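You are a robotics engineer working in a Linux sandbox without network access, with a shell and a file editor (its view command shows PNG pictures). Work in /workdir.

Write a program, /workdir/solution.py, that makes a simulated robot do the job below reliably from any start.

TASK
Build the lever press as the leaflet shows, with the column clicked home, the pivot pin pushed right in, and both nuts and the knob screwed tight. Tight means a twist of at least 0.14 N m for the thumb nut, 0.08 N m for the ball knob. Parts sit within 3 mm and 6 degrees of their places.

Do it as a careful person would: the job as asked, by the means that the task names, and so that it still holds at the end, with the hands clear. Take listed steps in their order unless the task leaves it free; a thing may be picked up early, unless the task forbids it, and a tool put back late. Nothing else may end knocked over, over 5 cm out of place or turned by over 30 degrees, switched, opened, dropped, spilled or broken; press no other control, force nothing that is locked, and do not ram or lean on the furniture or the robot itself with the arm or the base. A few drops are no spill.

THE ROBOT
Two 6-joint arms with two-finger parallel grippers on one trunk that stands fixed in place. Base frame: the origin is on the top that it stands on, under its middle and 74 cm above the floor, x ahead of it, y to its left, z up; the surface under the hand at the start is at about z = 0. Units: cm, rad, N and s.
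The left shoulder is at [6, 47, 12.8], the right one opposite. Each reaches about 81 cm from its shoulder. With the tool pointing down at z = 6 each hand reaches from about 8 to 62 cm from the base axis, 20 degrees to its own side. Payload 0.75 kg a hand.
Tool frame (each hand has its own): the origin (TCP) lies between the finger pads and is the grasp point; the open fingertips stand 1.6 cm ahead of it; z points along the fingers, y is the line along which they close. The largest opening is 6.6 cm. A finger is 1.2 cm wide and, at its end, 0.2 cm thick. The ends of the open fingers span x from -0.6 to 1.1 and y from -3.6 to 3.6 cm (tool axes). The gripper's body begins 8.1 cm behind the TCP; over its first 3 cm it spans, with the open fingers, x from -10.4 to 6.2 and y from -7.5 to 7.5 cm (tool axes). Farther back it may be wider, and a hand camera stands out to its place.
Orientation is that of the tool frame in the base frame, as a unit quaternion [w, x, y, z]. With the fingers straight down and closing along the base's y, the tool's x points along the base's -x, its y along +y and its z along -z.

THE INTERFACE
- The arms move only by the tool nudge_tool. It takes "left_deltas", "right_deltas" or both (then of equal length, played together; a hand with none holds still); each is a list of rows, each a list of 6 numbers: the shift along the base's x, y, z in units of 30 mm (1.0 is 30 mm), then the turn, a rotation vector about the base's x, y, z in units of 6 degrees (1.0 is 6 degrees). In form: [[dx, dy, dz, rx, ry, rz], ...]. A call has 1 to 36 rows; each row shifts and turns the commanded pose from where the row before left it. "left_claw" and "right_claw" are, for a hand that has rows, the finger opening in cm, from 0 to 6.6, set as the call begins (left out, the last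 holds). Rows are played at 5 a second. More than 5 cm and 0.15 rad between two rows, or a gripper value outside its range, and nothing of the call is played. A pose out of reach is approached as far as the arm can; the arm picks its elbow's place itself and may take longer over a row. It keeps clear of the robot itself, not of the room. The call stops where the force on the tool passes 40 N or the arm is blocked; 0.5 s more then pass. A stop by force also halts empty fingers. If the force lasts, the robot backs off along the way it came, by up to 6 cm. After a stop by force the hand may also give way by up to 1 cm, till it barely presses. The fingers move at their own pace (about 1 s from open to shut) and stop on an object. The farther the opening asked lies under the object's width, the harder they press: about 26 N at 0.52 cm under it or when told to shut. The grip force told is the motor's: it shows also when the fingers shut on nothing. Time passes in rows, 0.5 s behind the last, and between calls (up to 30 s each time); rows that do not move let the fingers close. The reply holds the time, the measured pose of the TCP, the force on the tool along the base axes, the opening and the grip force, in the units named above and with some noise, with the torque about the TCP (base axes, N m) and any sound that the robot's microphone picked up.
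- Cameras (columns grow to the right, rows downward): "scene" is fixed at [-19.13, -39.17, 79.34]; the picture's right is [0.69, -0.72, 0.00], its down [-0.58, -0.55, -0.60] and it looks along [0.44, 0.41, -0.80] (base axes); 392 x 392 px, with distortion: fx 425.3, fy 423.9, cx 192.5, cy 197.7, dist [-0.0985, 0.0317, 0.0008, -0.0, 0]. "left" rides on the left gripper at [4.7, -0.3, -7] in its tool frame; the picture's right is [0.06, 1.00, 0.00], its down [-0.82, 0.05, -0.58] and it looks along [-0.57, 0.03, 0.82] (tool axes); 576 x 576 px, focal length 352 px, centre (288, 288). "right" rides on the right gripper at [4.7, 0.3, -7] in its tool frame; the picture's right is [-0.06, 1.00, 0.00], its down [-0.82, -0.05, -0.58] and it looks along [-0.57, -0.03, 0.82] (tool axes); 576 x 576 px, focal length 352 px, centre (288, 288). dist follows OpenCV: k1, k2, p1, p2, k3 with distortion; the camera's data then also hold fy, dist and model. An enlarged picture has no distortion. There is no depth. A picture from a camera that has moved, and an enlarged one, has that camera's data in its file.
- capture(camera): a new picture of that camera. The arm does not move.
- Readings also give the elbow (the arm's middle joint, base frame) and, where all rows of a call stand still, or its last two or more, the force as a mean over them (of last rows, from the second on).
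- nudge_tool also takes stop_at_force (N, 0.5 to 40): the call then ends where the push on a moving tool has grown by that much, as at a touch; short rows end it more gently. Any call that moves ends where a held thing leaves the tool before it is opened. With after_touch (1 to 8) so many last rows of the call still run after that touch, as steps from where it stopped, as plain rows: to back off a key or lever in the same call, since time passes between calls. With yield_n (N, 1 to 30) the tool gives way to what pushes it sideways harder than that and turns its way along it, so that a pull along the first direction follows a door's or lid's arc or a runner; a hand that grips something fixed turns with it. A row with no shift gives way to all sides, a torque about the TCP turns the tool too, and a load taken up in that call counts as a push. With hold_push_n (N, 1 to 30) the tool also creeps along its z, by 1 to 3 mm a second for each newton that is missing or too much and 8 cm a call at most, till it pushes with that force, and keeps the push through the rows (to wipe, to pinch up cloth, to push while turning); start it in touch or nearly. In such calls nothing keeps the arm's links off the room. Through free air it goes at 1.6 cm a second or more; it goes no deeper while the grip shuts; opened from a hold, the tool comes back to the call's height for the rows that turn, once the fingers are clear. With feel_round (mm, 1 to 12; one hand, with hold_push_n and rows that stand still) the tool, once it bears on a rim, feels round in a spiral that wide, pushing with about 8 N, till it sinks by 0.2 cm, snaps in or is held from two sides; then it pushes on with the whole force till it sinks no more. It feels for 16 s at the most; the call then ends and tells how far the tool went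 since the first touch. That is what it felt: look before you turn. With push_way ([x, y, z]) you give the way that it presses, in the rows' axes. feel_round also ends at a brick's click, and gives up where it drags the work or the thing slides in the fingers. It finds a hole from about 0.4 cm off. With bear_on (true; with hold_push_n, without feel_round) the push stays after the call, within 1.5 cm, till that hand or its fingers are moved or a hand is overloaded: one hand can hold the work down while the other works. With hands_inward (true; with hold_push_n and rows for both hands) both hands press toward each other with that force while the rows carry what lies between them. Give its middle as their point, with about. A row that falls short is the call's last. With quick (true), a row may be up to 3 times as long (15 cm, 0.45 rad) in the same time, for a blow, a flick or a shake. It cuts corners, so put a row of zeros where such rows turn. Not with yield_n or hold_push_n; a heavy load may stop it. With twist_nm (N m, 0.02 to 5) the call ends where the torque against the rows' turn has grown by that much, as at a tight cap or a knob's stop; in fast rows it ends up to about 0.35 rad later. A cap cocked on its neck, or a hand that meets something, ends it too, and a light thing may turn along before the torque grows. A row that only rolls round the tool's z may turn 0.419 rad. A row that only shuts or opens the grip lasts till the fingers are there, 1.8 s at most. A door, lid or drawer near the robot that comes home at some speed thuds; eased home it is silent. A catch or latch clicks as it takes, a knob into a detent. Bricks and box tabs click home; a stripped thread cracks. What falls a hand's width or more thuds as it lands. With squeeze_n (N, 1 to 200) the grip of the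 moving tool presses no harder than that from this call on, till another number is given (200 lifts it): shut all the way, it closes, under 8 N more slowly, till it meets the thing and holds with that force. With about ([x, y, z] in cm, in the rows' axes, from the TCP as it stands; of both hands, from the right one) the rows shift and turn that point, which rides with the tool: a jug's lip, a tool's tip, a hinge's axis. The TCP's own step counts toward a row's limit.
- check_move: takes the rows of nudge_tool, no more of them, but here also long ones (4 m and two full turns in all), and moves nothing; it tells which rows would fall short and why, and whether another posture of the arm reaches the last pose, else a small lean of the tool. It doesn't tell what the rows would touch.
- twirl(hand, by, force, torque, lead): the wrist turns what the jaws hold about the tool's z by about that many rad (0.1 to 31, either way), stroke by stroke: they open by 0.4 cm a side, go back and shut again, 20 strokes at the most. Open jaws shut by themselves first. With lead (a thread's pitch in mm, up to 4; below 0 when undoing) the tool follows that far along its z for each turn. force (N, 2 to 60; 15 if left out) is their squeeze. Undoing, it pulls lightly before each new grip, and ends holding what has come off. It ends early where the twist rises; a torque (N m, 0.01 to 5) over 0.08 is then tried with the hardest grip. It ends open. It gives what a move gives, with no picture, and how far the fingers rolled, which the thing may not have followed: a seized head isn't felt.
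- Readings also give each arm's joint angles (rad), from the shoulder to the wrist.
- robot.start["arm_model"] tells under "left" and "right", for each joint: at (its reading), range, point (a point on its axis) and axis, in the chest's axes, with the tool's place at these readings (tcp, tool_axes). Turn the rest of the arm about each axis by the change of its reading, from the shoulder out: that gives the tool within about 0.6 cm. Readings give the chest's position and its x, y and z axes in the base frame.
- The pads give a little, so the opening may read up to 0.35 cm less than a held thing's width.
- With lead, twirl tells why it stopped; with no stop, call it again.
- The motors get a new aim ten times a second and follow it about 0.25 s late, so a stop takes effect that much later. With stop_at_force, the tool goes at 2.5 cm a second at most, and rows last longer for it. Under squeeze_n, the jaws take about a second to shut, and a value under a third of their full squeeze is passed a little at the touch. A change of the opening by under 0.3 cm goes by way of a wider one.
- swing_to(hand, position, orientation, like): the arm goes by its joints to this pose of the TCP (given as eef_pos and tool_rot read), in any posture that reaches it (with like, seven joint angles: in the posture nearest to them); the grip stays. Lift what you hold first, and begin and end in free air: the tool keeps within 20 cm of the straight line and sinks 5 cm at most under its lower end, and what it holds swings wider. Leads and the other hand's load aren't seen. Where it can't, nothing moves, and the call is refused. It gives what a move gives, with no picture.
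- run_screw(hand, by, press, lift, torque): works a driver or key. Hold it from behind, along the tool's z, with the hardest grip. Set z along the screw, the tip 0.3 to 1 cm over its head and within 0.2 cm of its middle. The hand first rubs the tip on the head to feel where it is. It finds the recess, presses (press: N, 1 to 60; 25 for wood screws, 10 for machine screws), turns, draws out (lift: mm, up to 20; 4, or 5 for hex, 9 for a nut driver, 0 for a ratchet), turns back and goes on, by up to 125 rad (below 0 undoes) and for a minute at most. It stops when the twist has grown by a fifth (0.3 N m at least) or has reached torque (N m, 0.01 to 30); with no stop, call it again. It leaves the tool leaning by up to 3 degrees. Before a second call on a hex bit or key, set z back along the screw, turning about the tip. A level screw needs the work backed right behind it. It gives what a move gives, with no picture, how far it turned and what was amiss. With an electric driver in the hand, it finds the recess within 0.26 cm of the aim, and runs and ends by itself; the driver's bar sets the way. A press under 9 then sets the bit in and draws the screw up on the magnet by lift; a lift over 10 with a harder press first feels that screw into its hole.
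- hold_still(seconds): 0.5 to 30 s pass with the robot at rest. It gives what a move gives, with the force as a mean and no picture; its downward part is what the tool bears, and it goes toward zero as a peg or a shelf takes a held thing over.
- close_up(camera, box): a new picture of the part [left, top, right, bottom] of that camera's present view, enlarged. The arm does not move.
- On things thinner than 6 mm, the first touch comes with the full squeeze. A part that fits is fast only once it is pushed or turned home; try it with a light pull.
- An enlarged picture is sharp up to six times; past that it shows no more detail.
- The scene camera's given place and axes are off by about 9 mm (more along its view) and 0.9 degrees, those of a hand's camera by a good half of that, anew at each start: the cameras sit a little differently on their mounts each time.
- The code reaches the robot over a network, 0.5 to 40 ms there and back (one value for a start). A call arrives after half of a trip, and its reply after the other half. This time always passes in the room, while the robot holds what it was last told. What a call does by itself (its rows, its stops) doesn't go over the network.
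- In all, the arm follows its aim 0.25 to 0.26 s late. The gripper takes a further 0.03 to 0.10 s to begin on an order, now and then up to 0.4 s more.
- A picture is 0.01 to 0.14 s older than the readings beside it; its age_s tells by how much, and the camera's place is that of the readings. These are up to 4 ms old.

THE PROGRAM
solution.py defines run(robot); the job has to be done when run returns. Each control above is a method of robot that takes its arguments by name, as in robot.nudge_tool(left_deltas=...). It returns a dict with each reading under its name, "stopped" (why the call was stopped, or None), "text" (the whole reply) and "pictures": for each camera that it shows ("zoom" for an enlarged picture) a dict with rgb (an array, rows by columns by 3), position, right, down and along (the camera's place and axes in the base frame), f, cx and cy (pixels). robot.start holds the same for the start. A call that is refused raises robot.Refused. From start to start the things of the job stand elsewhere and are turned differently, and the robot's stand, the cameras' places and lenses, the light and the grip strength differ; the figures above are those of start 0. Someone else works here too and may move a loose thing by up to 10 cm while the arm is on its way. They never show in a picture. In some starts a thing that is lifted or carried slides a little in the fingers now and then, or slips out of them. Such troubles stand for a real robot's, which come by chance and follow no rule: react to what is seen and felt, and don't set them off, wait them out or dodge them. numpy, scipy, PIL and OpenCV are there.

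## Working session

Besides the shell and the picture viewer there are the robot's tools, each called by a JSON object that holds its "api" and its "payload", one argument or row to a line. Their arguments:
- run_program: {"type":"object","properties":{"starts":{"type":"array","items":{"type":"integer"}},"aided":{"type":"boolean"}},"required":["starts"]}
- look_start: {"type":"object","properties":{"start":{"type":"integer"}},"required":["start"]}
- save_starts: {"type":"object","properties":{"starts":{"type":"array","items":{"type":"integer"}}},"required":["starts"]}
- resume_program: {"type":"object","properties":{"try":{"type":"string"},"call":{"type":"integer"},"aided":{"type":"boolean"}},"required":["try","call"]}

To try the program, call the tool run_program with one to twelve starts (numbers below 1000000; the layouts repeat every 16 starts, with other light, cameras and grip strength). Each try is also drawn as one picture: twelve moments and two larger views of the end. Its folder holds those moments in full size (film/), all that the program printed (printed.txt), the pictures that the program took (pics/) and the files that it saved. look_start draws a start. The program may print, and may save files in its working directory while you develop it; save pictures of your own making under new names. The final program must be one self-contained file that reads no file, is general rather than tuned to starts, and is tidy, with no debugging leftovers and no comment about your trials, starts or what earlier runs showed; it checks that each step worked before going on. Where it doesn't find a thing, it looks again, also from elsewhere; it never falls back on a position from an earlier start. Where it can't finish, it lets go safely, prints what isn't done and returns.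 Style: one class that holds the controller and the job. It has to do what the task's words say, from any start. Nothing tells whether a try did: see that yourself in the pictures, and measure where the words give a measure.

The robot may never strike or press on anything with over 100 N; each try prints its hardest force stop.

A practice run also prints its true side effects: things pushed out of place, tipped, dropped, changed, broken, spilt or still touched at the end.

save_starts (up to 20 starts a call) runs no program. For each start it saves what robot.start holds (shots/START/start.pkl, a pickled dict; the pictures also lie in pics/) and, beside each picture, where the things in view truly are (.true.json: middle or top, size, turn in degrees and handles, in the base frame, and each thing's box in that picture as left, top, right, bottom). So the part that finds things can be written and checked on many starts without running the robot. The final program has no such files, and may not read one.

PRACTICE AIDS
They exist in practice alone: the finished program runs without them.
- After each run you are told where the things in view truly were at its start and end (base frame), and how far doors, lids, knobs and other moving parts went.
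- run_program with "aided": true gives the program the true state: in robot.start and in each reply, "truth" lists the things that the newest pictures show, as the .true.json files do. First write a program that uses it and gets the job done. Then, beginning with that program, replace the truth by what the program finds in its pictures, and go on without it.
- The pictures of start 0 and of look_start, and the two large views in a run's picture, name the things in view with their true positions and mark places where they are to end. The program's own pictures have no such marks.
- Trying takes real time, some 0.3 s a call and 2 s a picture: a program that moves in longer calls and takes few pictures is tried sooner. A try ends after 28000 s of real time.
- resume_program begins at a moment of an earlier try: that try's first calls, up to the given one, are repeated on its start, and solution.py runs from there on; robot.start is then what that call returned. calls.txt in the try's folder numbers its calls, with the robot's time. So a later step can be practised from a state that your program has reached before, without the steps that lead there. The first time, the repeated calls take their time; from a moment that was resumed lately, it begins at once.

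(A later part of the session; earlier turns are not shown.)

```bash
cd /workdir; ls -R runs | head -60; cut -c1-600 runs/002_start0/printed.txt | head -90; head -12 runs/002_start0/calls.txt | cut -c1-200
```

```text
runs:
002_start0

runs/002_start0:
calls.txt
film
film.png
pics
printed.txt
solution.py

runs/002_start0/film:
00_0s.png
01_0s.png
02_5s.png
03_5s.png
04_10s.png
05_10s.png
06_15s.png
07_15s.png
08_21s.png
09_21s.png
10_21s.png
11_21s.png

runs/002_start0/pics:
000_left.json
000_left.png
000_right.json
000_right.png
000_scene.json
000_scene.png
003_right.json
003_right.png
004_zoom.json
004_zoom.png
005_zoom.json
005_zoom.png
006_zoom.json
006_zoom.png
007_zoom.json
007_zoom.png
008_zoom.json
008_zoom.png
009_zoom.json
009_zoom.png
010_zoom.json
010_zoom.png
011_zoom.json
011_zoom.png
012_zoom.json
012_zoom.png
/workdir/runs/002_start0 3.13.15 (main, Aug  5 2026, 12:25:43) [GCC 15.3.0] ['.link', 'solution.py', 'printed.txt', 'pics'] True 2 ['Refused', 'start']
left [25, 30, 25] 1.8 [25.4, 29.45, 25.24] [ 0.   -0.11 -0.11] [9.0, -10.7, 6.5] None []
right [28, 3, 27] 3.5 [28.14, 2.82, 27.21] [-0.06 -0.02  0.7 ] [-3.7, -16.7, -6.8] None []
t: 3.5
left_eef_pos: [25.28, 29.61, 25.22]
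left_tool_rot: [0.0, 0.0, 1.0, 0.001]
left_wrist_force: [8.2, -10.4, 5.6]
left_ft_torque: [-0.23, -0.24, -0.01]
left_width: 6.61
left_gripper_force: 0.0
left_joint angles: [0.735, -0.325, 0.0, 1.826, -0.002, 1.641, 0.733]
left_elbow: [2.87, 49.4, 43.41]
right_eef_pos: [28.14, 2.82, 27.21]
right_tool_rot: [0.242, -0.006, 0.97, 0.001]
right_wrist_force: [-3.7, -16.7, -6.8]
right_ft_torque: [0.28, -0.04, 0.19]
right_width: 6.58
right_gripper_force: 0.0
right_joint angles: [1.319, 0.768, 0.0, 0.293, -0.499, 1.901, 1.1]
right_elbow: [12.0, -22.32, 30.27]
right joints allow a turn about the tool's z of: [1.92, -4.014]
chest position: [-0.0, -0.01, 12.81]
chest axes: [[1.0, 0.0, 0.0], [0.0, 1.0, 0.0], [0.0, 0.0, 1.0]]
{'stopped': None, 't': 3.5, 'left_eef_pos': [25.28, 29.61, 25.22], 'left_tool_rot': [0.0, 0.0, 1.0, 0.001], 'left_wrist_force': [8.2, -10.4, 5.6], 'left_ft_torque': [-0.23, -0.24, -0.01], 'left_width': 6.61, 'left_gripper_force': 0.0, 'left_joint angles': [0.735, -0.325, 0.0, 1.826, -0.002, 1.641, 0.733], 'left_elbow': [2.87, 49.4, 43.41], 'right_eef_pos': [28.14, 2.82, 27.21], 'right_tool_rot': [0.242, -0.006, 0.97, 0.001], 'right_wrist_force': [-3.7, -16.7, -6.8], 'right_ft_torque': [0.28, -0.04, 0.19], 'right_width': 6.58, 'right_gripper_force': 0.0, 'right_joint angles': [1.319, 0.768, 0.0
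taken dict_keys(['stopped', 'text', 'taken', 'truth', 'pictures'])
0.33953237533569336 None {'position': array([20.63,  3.09, 31.06]), 'right': array([0.0404, 0.9988, 0.0281]), 'down': array([ 0.4496, -0.0432,  0.8922]), 'along': array([ 0.8923, -0.0235, -0.4508]), 'f': 1268.6, 'cx': 820.8, 'cy': 1036.8, 'age_s': 0.023, 'rgb': (576, 576, 3)}
0.28953981399536133 None {'position': array([20.63,  3.09, 31.06]), 'right': array([0.0406, 0.9988, 0.0282]), 'down': array([ 0.4494, -0.0434,  0.8923]), 'along': array([ 0.8924, -0.0235, -0.4506]), 'f': 1268.6, 'cx': 280.8, 'cy': 1036.8, 'age_s': 0.033, 'rgb': (576, 576, 3)}
0.3148221969604492 None {'position': array([20.64,  3.09, 31.07]), 'right': array([0.0409, 0.9988, 0.0284]), 'down': array([ 0.4488, -0.0438,  0.8925]), 'along': array([ 0.8927, -0.0238, -0.45  ]), 'f': 1268.6, 'cx': -259.2, 'cy': 1036.8, 'age_s': 0.03, 'rgb': (576, 576, 3)}
0.34810686111450195 None {'position': array([20.64,  3.09, 31.07]), 'right': array([0.0411, 0.9988, 0.0285]), 'down': array([ 0.4486, -0.0439,  0.8927]), 'along': array([ 0.8928, -0.0239, -0.4498]), 'f': 1268.6, 'cx': 820.8, 'cy': 640.8, 'age_s': 0.017, 'rgb': (576, 576, 3)}
0.32122015953063965 None {'position': array([20.65,  3.1 , 31.07]), 'right': array([0.0413, 0.9988, 0.0286]), 'down': array([ 0.4483, -0.0441,  0.8928]), 'along': array([ 0.8929, -0.024 , -0.4496]), 'f': 1268.6, 'cx': 280.8, 'cy': 640.8, 'age_s': 0.037, 'rgb': (576, 576, 3)}
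0.3197622299194336 None {'position': array([20.66,  3.1 , 31.05]), 'right': array([0.0418, 0.9987, 0.0285]), 'down': array([ 0.448 , -0.0442,  0.893 ]), 'along': array([ 0.8931, -0.0246, -0.4492]), 'f': 1268.6, 'cx': -259.2, 'cy': 640.8, 'age_s': 0.047, 'rgb': (576, 576, 3)}
0.3360707759857178 None {'position': array([20.66,  3.1 , 31.05]), 'right': array([0.0419, 0.9987, 0.0285]), 'down': array([ 0.4478, -0.0443,  0.8931]), 'along': array([ 0.8932, -0.0247, -0.449 ]), 'f': 1268.6, 'cx': 820.8, 'cy': 244.8, 'age_s': 0.034, 'rgb': (576, 576, 3)}
0.34575891494750977 None {'position': array([20.66,  3.1 , 31.05]), 'right': array([0.0419, 0.9987, 0.0285]), 'down': array([ 0.4477, -0.0443,  0.8931]), 'along': array([ 0.8933, -0.0247, -0.4489]), 'f': 1268.6, 'cx': 280.8, 'cy': 244.8, 'age_s': 0.021, 'rgb': (576, 576, 3)}
0.3204066753387451 None {'position': array([20.67,  3.1 , 31.05]), 'right': array([0.042 , 0.9987, 0.0285]), 'down': array([ 0.4476, -0.0443,  0.8932]), 'along': array([ 0.8933, -0.0248, -0.4488]), 'f': 1268.6, 'cx': -259.2, 'cy': 244.8, 'age_s': 0.041, 'rgb': (576, 576, 3)}
3.60 times; it has an f, cx and cy of its own
4.5 [28.18, 2.84, 27.24] [0.244, -0.004, 0.97, 0.002]
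5.3 [28.18, 2.85, 27.24] [0.244, -0.005, 0.97, 0.001]
6.0 [28.17, 2.86, 27.24] [0.244, -0.004, 0.97, 0.001]
6.7 [28.18, 2.9, 27.09] [0.244, -0.006, 0.97, 0.001] [0.8, 5.0, 5.1] [1.319, 0.78, 0.0, 0.276, -0.504, 1.908, 1.096]
7.5 [28.25, 3.06, 26.32] [0.243, -0.007, 0.97, -0.007] [2.3, 11.5, 4.1] [1.319, 0.78, 0.0, 0.304, -0.504, 1.894, 1.103]
8.3 [28.3, 3.15, 25.97] [0.242, -0.008, 0.97, -0.009] [-2.5, -9.9, -8.4] [1.319, 0.78, 0.0, 0.319, -0.503, 1.885, 1.105]
9.0 [28.3, 3.14, 26.0] [0.242, -0.008, 0.97, -0.008] [-2.9, -9.3, -8.3] [1.319, 0.78, 0.0, 0.318, -0.503, 1.885, 1.105]
9.7 [28.29, 3.0, 26.85] [0.244, -0.008, 0.97, 0.0] [-5.0, -14.0, -5.7] [1.318, 0.778, 0.0, 0.288, -0.501, 1.897, 1.094]
10.4 [28.3, 3.0, 26.86] [0.244, -0.007, 0.97, -0.001] [-3.7, -13.5, -5.8] [1.318, 0.778, 0.0, 0.286, -0.501, 1.897, 1.094]
11.1 [28.51, 3.0, 26.55] [0.243, -0.008, 0.97, -0.004] [0.3, 3.6, 1.9] [1.314, 0.778, 0.0, 0.298, -0.501, 1.892, 1.096]
11.9 [28.53, 2.99, 26.54] [0.243, -0.008, 0.97, -0.004] [0.4, 3.4, 1.8] [1.314, 0.778, 0.0, 0.3, -0.501, 1.892, 1.096]
12.6 [28.61, 2.88, 27.12] [0.244, -0.007, 0.97, 0.002] [-4.1, -12.1, -4.3] [1.312, 0.784, 0.0, 0.269, -0.501, 1.902, 1.086]
13.3 [28.7, 2.92, 27.06] [0.244, -0.007, 0.97, 0.003] [-2.1, -11.2, -3.1] [1.311, 0.791, 0.0, 0.255, -0.501, 1.906, 1.082]
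14.0 [28.71, 2.9, 27.07] [0.244, -0.007, 0.97, 0.003] [-3.4, -9.9, -2.5] [1.311, 0.791, 0.0, 0.255, -0.501, 1.908, 1.082]
14.8 [28.71, 2.9, 27.06] [0.244, -0.006, 0.97, 0.002] [-0.4, -1.3, 2.3] [1.311, 0.791, 0.0, 0.255, -0.501, 1.908, 1.082]
15.5 [28.75, 2.96, 26.42] [0.242, -0.006, 0.97, -0.005] [2.8, 8.4, 4.8] [1.311, 0.791, 0.0, 0.279, -0.501, 1.901, 1.091]
16.2 [28.7, 2.98, 26.39] [0.242, -0.007, 0.97, -0.005] [0.1, -3.3, -2.4] [1.311, 0.791, 0.0, 0.279, -0.501, 1.901, 1.091]
16.9 [28.65, 3.02, 26.2] [0.242, -0.006, 0.97, -0.006] [3.4, 10.0, 5.1] [1.312, 0.792, 0.0, 0.286, -0.503, 1.899, 1.094]
17.6 [28.6, 3.04, 26.18] [0.242, -0.007, 0.97, -0.007] [1.7, 3.6, 0.6] [1.312, 0.792, 0.0, 0.286, -0.503, 1.897, 1.094]
18.4 [28.5, 3.09, 26.22] [0.242, -0.008, 0.97, -0.007] [1.0, -0.6, -2.2] [1.316, 0.792, 0.0, 0.286, -0.503, 1.899, 1.094]
19.1 [28.37, 3.13, 26.21] [0.241, -0.009, 0.97, -0.007] [-0.5, -4.9, -4.9] [1.318, 0.792, 0.0, 0.284, -0.503, 1.901, 1.094]
19.8 [28.34, 3.17, 25.68] [0.24, -0.007, 0.971, -0.013] [4.6, 16.9, 4.4] [1.318, 0.792, 0.0, 0.304, -0.503, 1.895, 1.103]
20.5 [28.24, 3.29, 25.17] [0.24, -0.009, 0.971, -0.016] [3.5, 5.9, -2.7] [1.321, 0.785, 0.0, 0.337, -0.501, 1.88, 1.114]
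{'stopped': None, 'text': 'right hand would fall short: row 1, 2 (row 1: the arm is stretched; short by 28.8 cm and 0.0 rad; no clear posture reaches the last pose from here)', 'right hand would fall short': 'row 1, 2 (row 1: the arm is stretched; short by 28.8 cm and 0.0 rad; no clear posture reaches the last pose from here)', 'truth': [{'name': 'press base', 'centre': [24.8, 2.8, 1.9], 'size': [19.0, 9.6, 3.8], 'yaw': 65.0, 'tilt': 0, 'foot_top_z': [0.0, 3.8]}, {'name': 'die plate', 'centre': [17.4, 36.9, 0.5], 'size': [4.0, 8.8, 1.0], 'yaw': 162.0, 'tilt': 0, 'foot_top_z': [0.0, 1.0]}, {'na
1 1.8 s nudge_tool
2 3.5 s nudge_tool
3 3.5 s capture
4 3.6 s close_up
5 3.6 s close_up
6 3.6 s close_up
7 3.6 s close_up
8 3.6 s close_up
9 3.7 s close_up
10 3.7 s close_up
11 3.7 s close_up
12 3.7 s close_up
```

```bash
cd /workdir; python3 -c "
import cv2,numpy as np,json
M=np.zeros((1368,1656,3),np.uint8)
i=4
for y in (0,110,220):
  for x in (60,210,360):
    im=cv2.imread(f'runs/002_start0/pics/{i:03d}_zoom.png'); i+=1
    X=int((x-60)*3.6);Y=int(y*3.6)
    M[Y:Y+576,X:X+576]=im
cv2.imwrite('tmp/leaf.png',M[::-1,::-1])
"
```

```text
(no output)
```

View /workdir/tmp/leaf.png

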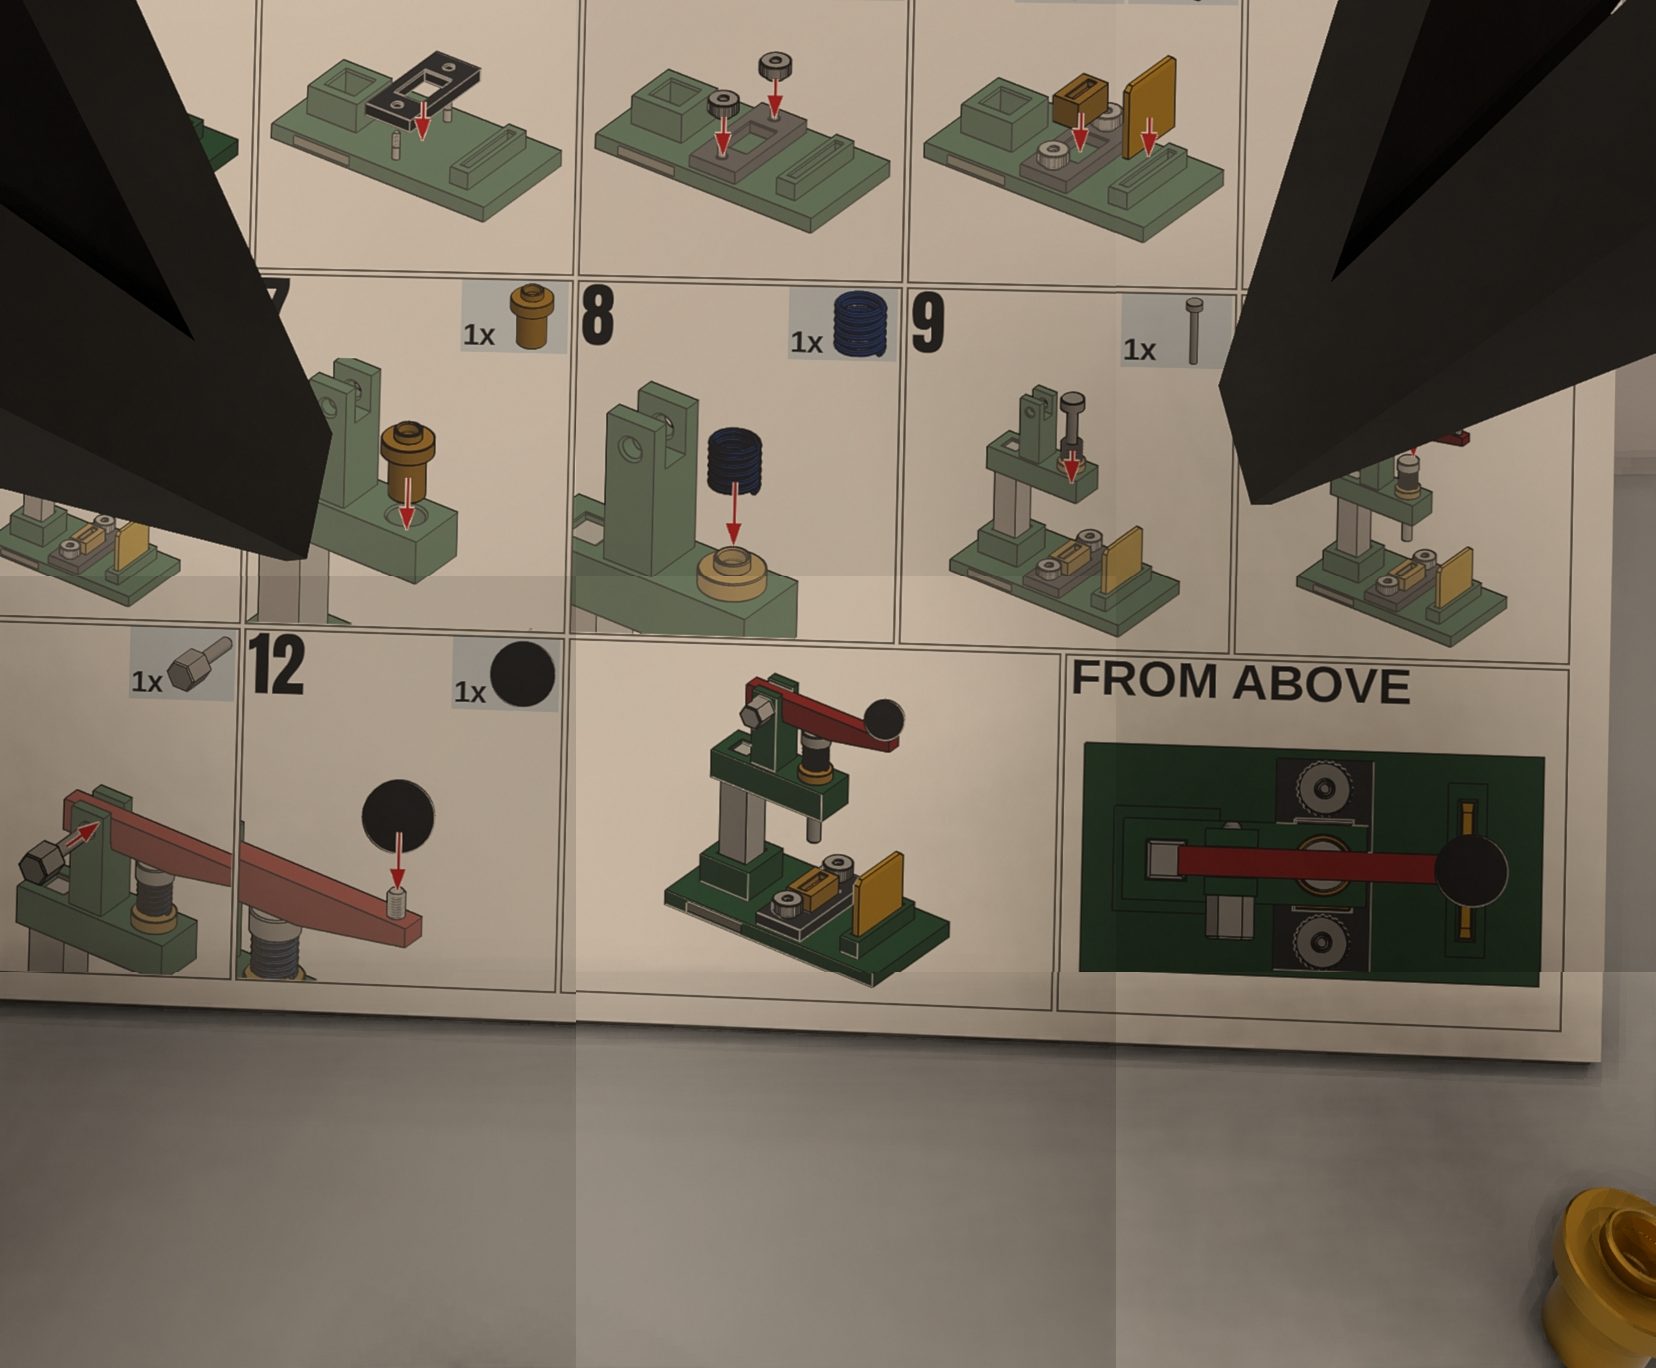

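```bash
cd /workdir; cat > dev/arms.py <<'E'
import pickle,numpy as np,json
from scipy.spatial.transform import Rotation as Rot
np.set_printoptions(precision=2,suppress=True,linewidth=200)
for s in range(16):
    d=pickle.load(open(f'shots/{s}/start.pkl','rb'))
    T={}
    for c in ['scene','left','right']:
        for t in json.load(open(f'shots/{s}/pics/000_{c}.true.json'))['things']:
            T[(t['name'],tuple(t['centre']))]=t
    ch=np.array(d['chest position'])
    out=f'{s} ch {ch}'
    sh={}
    for h in ('left','right'):
        m=d['arm_model'][h];P=np.array(m['point']);sh[h]=P[1]+ch
        q=d[h+'_tool_rot'];R=Rot.from_quat([*q[1:],q[0]]).as_matrix();p=d['pictures'][h]
        out+=f" {h} sh{P[1]} L{np.linalg.norm(P[3]-P[1]):.1f},{np.linalg.norm(P[5]-P[3]):.1f},{np.linalg.norm(m['tcp']-P[5]):.1f} cam{R.T@(p['position']-d[h+'_eef_pos'])}{R.T@p['along']} f{p['f']} {p['rgb'].shape[0]} {'dist' in p} tcp{np.array(d[h+'_eef_pos']).round()}"
    print(out)
    print('     ',' '.join(f"{t['name'].split()[-1][:4]}:{np.linalg.norm(t['centre'][:2]-sh['left'][:2]):.0f}/{np.linalg.norm(t['centre'][:2]-sh['right'][:2]):.0f}" for k,t in sorted(T.items())))
E
python3 dev/arms.py; pip list 2>/dev/null; which gcc cc g++ clang
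```

```text
0 ch [-0.   -0.01 12.81] left sh[ 6. 47.  0.] L30.6,30.0,20.0 cam[ 4.74 -0.21 -6.93][-0.57  0.03  0.82] f352.4 576 False tcp[32. 14. 22.] right sh[  6. -47.   0.] L30.6,30.0,20.0 cam[ 4.78  0.34 -6.89][-0.57 -0.03  0.82] f352.4 576 False tcp[ 34. -11.  22.]
      knob:78/17 nest:36/58 plat:15/85 guar:73/30 bush:67/43 leaf:62/66 pin:80/25 base:48/53 head:39/88 leve:62/32 spri:59/38 colu:29/76 ram:68/34 nut:16/79 nut:22/75 hold:71/32
1 ch [ 0.01  0.01 12.79] left sh[ 6. 47.  0.] L30.6,30.0,20.0 cam[ 4.71 -0.2  -6.94][-0.57  0.03  0.82] f352.4 576 False tcp[34. 10. 22.] right sh[  6. -47.   0.] L30.6,30.0,20.0 cam[ 4.73  0.35 -6.93][-0.57 -0.03  0.82] f352.4 576 False tcp[ 43. -29.  22.]
      knob:81/13 nest:46/58 plat:18/76 guar:80/39 bush:96/32 leaf:71/66 pin:74/20 base:61/49 head:44/65 leve:73/30 spri:57/37 colu:40/71 ram:75/42 nut:26/69 nut:28/90 hold:78/40
2 ch [ 0.    0.01 12.79] left sh[ 6. 47.  0.] L30.6,30.0,20.0 cam[ 4.7  -0.35 -6.92][-0.58  0.04  0.82] f352.4 576 False tcp[34.  9. 21.] right sh[  6. -47.   0.] L30.6,30.0,20.0 cam[ 4.67  0.24 -6.88][-0.57 -0.03  0.82] f352.4 576 False tcp[ 28. -22.  30.]
      knob:85/16 nest:46/56 plat:58/39 guar:91/38 bush:98/23 leaf:83/63 pin:87/23 base:70/46 head:39/87 leve:82/31 colu:55/69 ram:86/39 nut:39/60 nut:28/77 hold:88/38
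3 ch [ 0.02  0.   12.79] left sh[ 6. 47.  0.] L30.6,30.0,20.0 cam[ 4.72 -0.23 -6.95][-0.57  0.04  0.82] f352.4 576 False tcp[37. 20. 22.] right sh[  6. -47.   0.] L30.6,30.0,20.0 cam[ 4.73  0.34 -6.92][-0.58 -0.03  0.82] f352.4 576 False tcp[28. -9. 22.]
      knob:81/15 nest:31/66 plat:47/97 guar:78/40 bush:85/19 leaf:73/68 pin:86/32 base:49/54 head:23/92 leve:69/38 spri:60/40 colu:47/83 ram:73/43 nut:30/65 hold:76/41
4 ch [-0.01  0.01 12.79] left sh[ 6. 47.  0.] L30.6,30.0,20.0 cam[ 4.77 -0.23 -6.95][-0.57  0.03  0.82] f352.4 576 False tcp[41. 36. 26.] right sh[  6. -47.   0.] L30.6,30.0,20.0 cam[ 4.77  0.32 -6.93][-0.57 -0.03  0.82] f352.4 576 False tcp[35. -6. 21.]
      knob:80/19 nest:41/73 plat:25/72 guar:75/34 bush:56/39 leaf:56/74 pin:68/28 base:45/53 head:22/91 leve:68/32 spri:74/24 colu:26/76 ram:72/39 nut:23/76 hold:74/37
5 ch [-0.   -0.01 12.8 ] left sh[ 6. 47.  0.] L30.6,30.0,20.0 cam[ 4.76 -0.23 -6.91][-0.57  0.04  0.82] f352.4 576 False tcp[31. 17. 26.] right sh[  6. -47.   0.] L30.6,30.0,20.0 cam[ 4.8   0.35 -6.91][-0.57 -0.03  0.82] f352.4 576 False tcp[ 32. -14.  22.]
      knob:79/15 nest:42/87 plat:32/94 guar:74/40 bush:77/18 leaf:68/67 pin:68/31 base:53/53 head:42/65 leve:74/32 spri:90/16 colu:27/80 ram:69/43 nut:23/71 nut:16/92 hold:71/41
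6 ch [-0.01  0.   12.82] left sh[ 6. 47.  0.] L30.6,30.0,20.0 cam[ 4.67 -0.26 -6.93][-0.57  0.04  0.82] f352.4 576 False tcp[32. 16. 25.] right sh[  6. -47.   0.] L30.6,30.0,20.0 cam[ 4.65  0.36 -6.87][-0.57 -0.03  0.82] f352.4 576 False tcp[ 33. -12.  21.]
      knob:78/17 nest:19/75 plat:20/85 guar:71/36 bush:37/60 leaf:58/66 pin:74/21 base:50/49 head:27/73 leve:65/29 spri:86/38 colu:27/80 ram:66/40 nut:26/68 nut:21/86 hold:69/38
7 ch [ 0.01 -0.03 12.81] left sh[ 6. 47.  0.] L30.6,30.0,20.0 cam[ 4.68 -0.34 -6.94][-0.57  0.03  0.82] f352.4 576 False tcp[33. 13. 25.] right sh[  6. -47.   0.] L30.6,30.0,20.0 cam[ 4.63  0.23 -6.91][-0.57 -0.03  0.82] f352.4 576 False tcp[ 37. -19.  22.]
      knob:98/36 nest:35/95 plat:47/70 guar:77/46 bush:87/50 leaf:71/73 pin:77/24 base:52/49 head:29/67 leve:74/36 spri:60/53 colu:42/83 ram:72/48 nut:17/79 nut:28/76 hold:75/47
8 ch [ 0.03  0.02 12.8 ] left sh[ 6. 47.  0.] L30.6,30.0,20.0 cam[ 4.78 -0.37 -6.92][-0.58  0.04  0.82] f352.4 576 False tcp[32. 15. 28.] right sh[  6. -47.   0.] L30.6,30.0,20.0 cam[ 4.77  0.16 -6.86][-0.58 -0.03  0.82] f352.4 576 False tcp[ 32. -15.  22.]
      knob:85/20 nest:40/62 plat:38/56 guar:76/37 bush:88/37 leaf:71/65 pin:77/17 base:54/47 head:44/83 leve:72/28 spri:83/38 colu:33/72 ram:71/40 nut:12/83 nut:17/78 hold:74/39
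9 ch [-0.01  0.01 12.81] left sh[ 6. 47.  0.] L30.6,30.0,20.0 cam[ 4.73 -0.34 -6.93][-0.57  0.03  0.82] f352.4 576 False tcp[34. 10. 21.] right sh[  6. -47.   0.] L30.6,30.0,20.0 cam[ 4.72  0.18 -6.91][-0.57 -0.03  0.82] f352.4 576 False tcp[ 30. -20.  27.]
      knob:84/13 nest:56/59 plat:31/84 guar:76/40 bush:91/42 leaf:73/65 pin:76/26 base:55/44 head:37/63 leve:76/31 spri:86/21 colu:44/72 ram:73/44 nut:14/82 nut:38/70 hold:75/42
10 ch [ 0.01  0.01 12.8 ] left sh[ 6. 47.  0.] L30.6,30.0,20.0 cam[ 4.67 -0.3  -6.92][-0.58  0.04  0.82] f352.4 576 False tcp[29. 20. 29.] right sh[  6. -47.   0.] L30.6,30.0,20.0 cam[ 4.67  0.32 -6.9 ][-0.57 -0.03  0.82] f352.4 576 False tcp[ 34. -11.  25.]
      knob:84/23 nest:30/87 plat:49/65 guar:84/36 bush:51/53 leaf:66/73 pin:66/31 base:38/58 head:36/76 leve:67/37 spri:59/47 colu:43/81 ram:81/40 nut:15/91 nut:20/82 hold:83/38
11 ch [ 0.01  0.01 12.82] left sh[ 6. 47.  0.] L30.6,30.0,20.0 cam[ 4.77 -0.36 -6.94][-0.57  0.04  0.82] f352.4 576 False tcp[35.  6. 21.] right sh[  6. -47.   0.] L30.6,30.0,20.0 cam[ 4.76  0.23 -6.89][-0.57 -0.03  0.82] f352.4 576 False tcp[ 28. -21.  30.]
      knob:88/15 nest:24/82 plat:31/65 guar:84/39 bush:49/56 leaf:64/76 pin:76/22 base:63/37 head:45/71 leve:73/38 spri:59/54 colu:41/79 ram:80/42 nut:20/79 nut:28/95 hold:82/40
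12 ch [-0.    0.   12.79] left sh[ 6. 47.  0.] L30.6,30.0,20.0 cam[ 4.69 -0.24 -6.96][-0.57  0.04  0.82] f352.4 576 False tcp[33. 14. 22.] right sh[  6. -47.   0.] L30.6,30.0,20.0 cam[ 4.7   0.35 -6.89][-0.57 -0.03  0.82] f352.4 576 False tcp[ 31. -17.  27.]
      knob:86/23 nest:40/75 plat:27/75 guar:85/39 bush:48/49 leaf:72/74 pin:78/20 base:52/54 head:52/72 leve:79/31 spri:72/46 colu:37/82 ram:80/39 nut:21/96 nut:26/89 hold:83/39
13 ch [-0.01  0.01 12.78] left sh[ 6. 47.  0.] L30.6,30.0,20.0 cam[ 4.77 -0.33 -6.94][-0.57  0.04  0.82] f352.4 576 False tcp[29. 20. 28.] right sh[  6. -47.   0.] L30.6,30.0,20.0 cam[ 4.78  0.24 -6.9 ][-0.57 -0.04  0.82] f352.4 576 False tcp[35. -7. 21.]
      nest:31/85 plat:51/68 guar:68/46 bush:97/23 leaf:72/70 pin:85/33 base:48/54 head:47/96 leve:66/38 spri:73/23 colu:54/86 ram:63/49 nut:16/87 nut:39/72 hold:66/48
14 ch [ 0.    0.01 12.81] left sh[ 6. 47.  0.] L30.6,30.0,20.0 cam[ 4.69 -0.37 -6.94][-0.57  0.04  0.82] f352.4 576 False tcp[33. 12. 22.] right sh[  6. -47.   0.] L30.6,30.0,20.0 cam[ 4.63  0.25 -6.89][-0.57 -0.03  0.82] f352.4 576 False tcp[ 40. -47.  21.]
      knob:88/16 nest:49/59 plat:24/70 guar:86/33 bush:68/26 leaf:71/67 pin:83/13 base:49/47 head:14/89 leve:64/50 spri:71/27 colu:43/71 ram:80/32 nut:30/67 nut:21/82 hold:83/32
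15 ch [-0.01 -0.   12.79] left sh[ 6. 47.  0.] L30.6,30.0,20.0 cam[ 4.73 -0.34 -6.96][-0.57  0.03  0.82] f352.4 576 False tcp[33. 14. 27.] right sh[  6. -47.   0.] L30.6,30.0,20.0 cam[ 4.69  0.21 -6.9 ][-0.58 -0.03  0.82] f352.4 576 False tcp[ 31. -17.  26.]
      knob:93/17 nest:46/53 plat:50/69 guar:79/36 bush:42/61 leaf:70/74 pin:74/22 base:59/54 head:35/82 leve:64/36 spri:85/42 colu:42/75 ram:74/39 nut:24/71 nut:33/97 hold:76/38which: no gcc in (/usr/local/sbin:/usr/local/bin:/usr/sbin:/usr/bin:/sbin:/bin)
which: no cc in (/usr/local/sbin:/usr/local/bin:/usr/sbin:/usr/bin:/sbin:/bin)
which: no g++ in (/usr/local/sbin:/usr/local/bin:/usr/sbin:/usr/bin:/sbin:/bin)
which: no clang in (/usr/local/sbin:/usr/local/bin:/usr/sbin:/usr/bin:/sbin:/bin)
```

```bash
cd /workdir; cat > dev/lib0.py <<'E'
import numpy as np, cv2, os, sys, time, pickle
from scipy.spatial.transform import Rotation as Rot
np.set_printoptions(precision=2,suppress=True,linewidth=200)
def Rq(q): return Rot.from_quat([q[1],q[2],q[3],q[0]]).as_matrix()
DOWN=np.diag([-1.,1,-1])
def rv(v): return Rot.from_rotvec(np.radians(v)).as_matrix()
class B:
    def __init__(s,robot):
        s.r=robot; s.st=st=robot.start
        s.cmd={h:(np.array(st[h+'_eef_pos']),Rq(st[h+'_tool_rot'])) for h in ('left','right')}
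    def show(s,h,tag=''):
        r=s.st;p,R=s.cmd[h]
        print(tag,h[0],r['t'],'cmd',p,'err',np.array(r[h+'_eef_pos'])-p,np.degrees(Rot.from_matrix(Rq(r[h+'_tool_rot'])@R.T).as_rotvec()).round(1),'F',r[h+'_wrist_force'],'q',r[h+'_joint angles'],r['stopped'] or '')
    def go(s,h,p,R=None,n=None,pad=0,quiet=False,**k):
        p0,R0=s.cmd[h]
        if R is None: R=R0
        d=np.array(p)-p0; w=Rot.from_matrix(R@R0.T).as_rotvec()
        n=n or int(max(1,np.ceil(np.linalg.norm(d)/3),np.ceil(np.linalg.norm(w)/0.13)))
        rows=[list(d/3/n)+list(np.degrees(w)/6/n)]*n+[[0]*6]*pad
        s.st=r=s.r.nudge_tool(**{h+'_deltas':rows},**k)
        s.cmd[h]=(np.array(p,float),R)
        if not quiet: s.show(h)
        return r
    def by(s,h,d,**k): return s.go(h,s.cmd[h][0]+np.array(d),**k)
E
cat > solution.py <<'E'
import sys; sys.path.insert(0,'/workdir/dev')
from lib0 import *
def run(robot):
    b=B(robot);h='right'
    b.go('left',[25,30,25],DOWN)
    b.go(h,[20,0,12],rv([0,0,60])@DOWN)
    print('still')
    for i in range(4): b.by(h,[0,0,0])
    for i in range(3): b.st=robot.hold_still(seconds=2); b.show(h)
    for d in ([.1,0,0],[-.1,0,0],[0,.1,0],[0,-.1,0],[0,0,-.1],[0,0,.1]):
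        print(d)
        for i in range(10): b.by(h,d)
    for d in ([0,0,-4],[0,0,4],[0,-4,0],[0,4,0],[4,0,0],[-4,0,0]):
        print(d); b.by(h,d,n=8); b.by(h,[0,0,0]); b.by(h,[0,0,0],n=5)
E
```

```text
(no output)
```

{"api": "run_program", "payload": {
  "starts": [0]
}}

```text
start 0: the program ran to its end; ended at 84 s after 87 calls; force stops 0; side effects: none; picture: runs/003_start0/film.png
truly, at the start (base frame, cm): press base middle [24.8, 2.8, 1.9], turned 65.0 degrees; die plate middle [17.4, 36.9, 0.5], turned 162.0 degrees; brass nest middle [10.0, 11.2, 1.2], turned -175.0 degrees; press head middle [42.6, 33.4, 4.4], turned -74.0 degrees; guide bush middle [33.4, -14.0, 1.9], turned 13.0 degrees; return spring middle [17.1, -10.8, 1.1], turned 49.0 degrees; steel ram middle [24.3, -18.5, 5.2], turned -85.0 degrees; finger guard middle [24.7, -23.7, 3.4], turned -85.0 degrees; red lever middle [9.9, -14.9, 1.6], turned -61.0 degrees; pivot pin middle [25.1, -31.0, 0.9], turned -62.0 degrees; thumb nut middle [15.6, 26.9, 0.7], turned -116.0 degrees; thumb nut middle [9.1, 31.7, 0.7], turned 118.0 degrees; square column middle [26.3, 26.1, 5.6], turned -47.0 degrees; ball knob middle [10.9, -30.4, 1.4], turned 51.0 degrees; wooden holder middle [24.5, -21.1, 1.5], turned -85.0 degrees; leaflet middle [49.6, 3.2, 13.3], turned -94.0 degrees
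truly, at the end (base frame, cm): press base middle [24.8, 2.8, 1.9], turned 65.0 degrees; die plate middle [17.4, 36.9, 0.5], turned 162.0 degrees; brass nest middle [10.0, 11.2, 1.2], turned -175.0 degrees; press head middle [42.6, 33.4, 4.4], turned -74.0 degrees; return spring middle [17.1, -10.8, 1.1], turned 49.0 degrees; steel ram middle [24.3, -18.5, 5.2], turned -85.0 degrees; finger guard middle [24.7, -23.7, 3.4], turned -85.0 degrees; red lever middle [9.9, -14.9, 1.6], turned -61.0 degrees; pivot pin middle [25.1, -31.0, 0.9], turned -62.0 degrees; thumb nut middle [15.6, 26.9, 0.7], turned -116.0 degrees; thumb nut middle [9.1, 31.7, 0.7], turned 118.0 degrees; square column middle [26.3, 26.1, 5.6], turned -47.0 degrees; ball knob middle [10.9, -30.4, 1.4], turned 51.0 degrees; wooden holder middle [24.5, -21.1, 1.5], turned -85.0 degrees; leaflet middle [49.6, 3.2, 13.3], turned -94.0 degrees

 r 60.2 cmd [20.  0.  8.] err [-0.09 -0.1   0.63] [0.7 0.7 0. ] F [1.3, 5.2, 6.1] q [1.276, 0.506, 0.0, 1.319, 0.016, 1.311, 0.223] 
 r 60.9 cmd [20.  0.  8.] err [-0.09 -0.11  0.6 ] [0.7 0.7 0. ] F [0.9, 2.8, 5.7] q [1.276, 0.506, 0.0, 1.319, 0.016, 1.311, 0.223] 
 r 62.4 cmd [20.  0.  8.] err [-0.13 -0.13  0.6 ] [0.5 0.7 0. ] F [1.4, 4.2, 5.0] q [1.276, 0.506, 0.0, 1.321, 0.016, 1.309, 0.223] 
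[0, 0, 4]
 r 64.5 cmd [20.  0. 12.] err [-0.18 -0.41 -1.33] [-1.5  1.4  0.2] F [-2.7, -6.8, -9.1] q [1.276, 0.506, 0.0, 1.25, 0.016, 1.419, 0.223] 
 r 65.2 cmd [20.  0. 12.] err [-0.16 -0.38 -1.19] [-1.4  1.3  0.1] F [-2.3, -7.1, -8.0] q [1.276, 0.506, 0.0, 1.246, 0.016, 1.421, 0.223] 
 r 66.8 cmd [20.  0. 12.] err [-0.13 -0.34 -1.14] [-1.3  1.4  0.1] F [-1.7, -3.6, -7.2] q [1.276, 0.504, 0.0, 1.244, 0.016, 1.421, 0.223] 
[0, -4, 0]
 r 68.9 cmd [20. -4. 12.] err [-0.19 -0.02 -1.02] [-1.3  1.4  0.2] F [6.8, 21.3, 1.2] q [1.253, 0.38, 0.0, 1.442, 0.016, 1.349, 0.199] 
 r 69.6 cmd [20. -4. 12.] err [-0.18 -0.09 -0.96] [-1.3  1.4  0.2] F [6.1, 19.7, 1.0] q [1.251, 0.379, 0.0, 1.443, 0.016, 1.349, 0.197] 
 r 71.1 cmd [20. -4. 12.] err [-0.17 -0.11 -0.95] [-1.3  1.4  0.2] F [4.4, 17.8, 0.3] q [1.251, 0.379, 0.0, 1.445, 0.016, 1.349, 0.197] 
[0, 4, 0]
 r 73.2 cmd [20.  0. 12.] err [ 0.03 -0.49  0.25] [0.3 0.8 0.2] F [-5.1, -21.2, -5.1] q [1.271, 0.471, 0.0, 1.253, 0.016, 1.419, 0.22] 
 r 74.0 cmd [20.  0. 12.] err [ 0.03 -0.47  0.25] [0.3 0.8 0.2] F [-5.7, -20.1, -5.6] q [1.272, 0.473, 0.0, 1.251, 0.016, 1.419, 0.22] 
 r 75.5 cmd [20.  0. 12.] err [ 0.03 -0.44  0.27] [0.3 0.8 0.2] F [-6.0, -18.7, -3.8] q [1.272, 0.473, 0.0, 1.25, 0.016, 1.419, 0.22] 
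[4, 0, 0]
 r 77.6 cmd [24.  0. 12.] err [-0.38 -0.26  0.26] [0.3 0.8 0.2] F [-9.5, -21.5, -5.7] q [1.204, 0.525, 0.0, 1.162, 0.016, 1.456, 0.152] 
 r 78.3 cmd [24.  0. 12.] err [-0.34 -0.23  0.28] [0.3 0.8 0.2] F [-8.5, -21.7, -5.4] q [1.204, 0.527, 0.0, 1.159, 0.016, 1.457, 0.15] 
 r 79.8 cmd [24.  0. 12.] err [-0.32 -0.21  0.3 ] [0.3 0.8 0.2] F [-8.7, -18.9, -4.2] q [1.203, 0.527, 0.0, 1.159, 0.016, 1.457, 0.15] 
[-4, 0, 0]
 r 82.0 cmd [20.  0. 12.] err [ 0.11 -0.18 -1.2 ] [-1.4  1.3  0. ] F [7.8, 24.4, 2.1] q [1.272, 0.517, 0.0, 1.229, 0.016, 1.429, 0.22] 
 r 82.7 cmd [20.  0. 12.] err [ 0.1  -0.19 -1.19] [-1.4  1.3  0. ] F [7.3, 23.3, 2.9] q [1.272, 0.515, 0.0, 1.23, 0.016, 1.428, 0.22] 
 r 84.2 cmd [20.  0. 12.] err [ 0.08 -0.21 -1.18] [-1.4  1.3  0. ] F [7.8, 22.1, 2.4] q [1.272, 0.515, 0.0, 1.23, 0.016, 1.428, 0.22]
```

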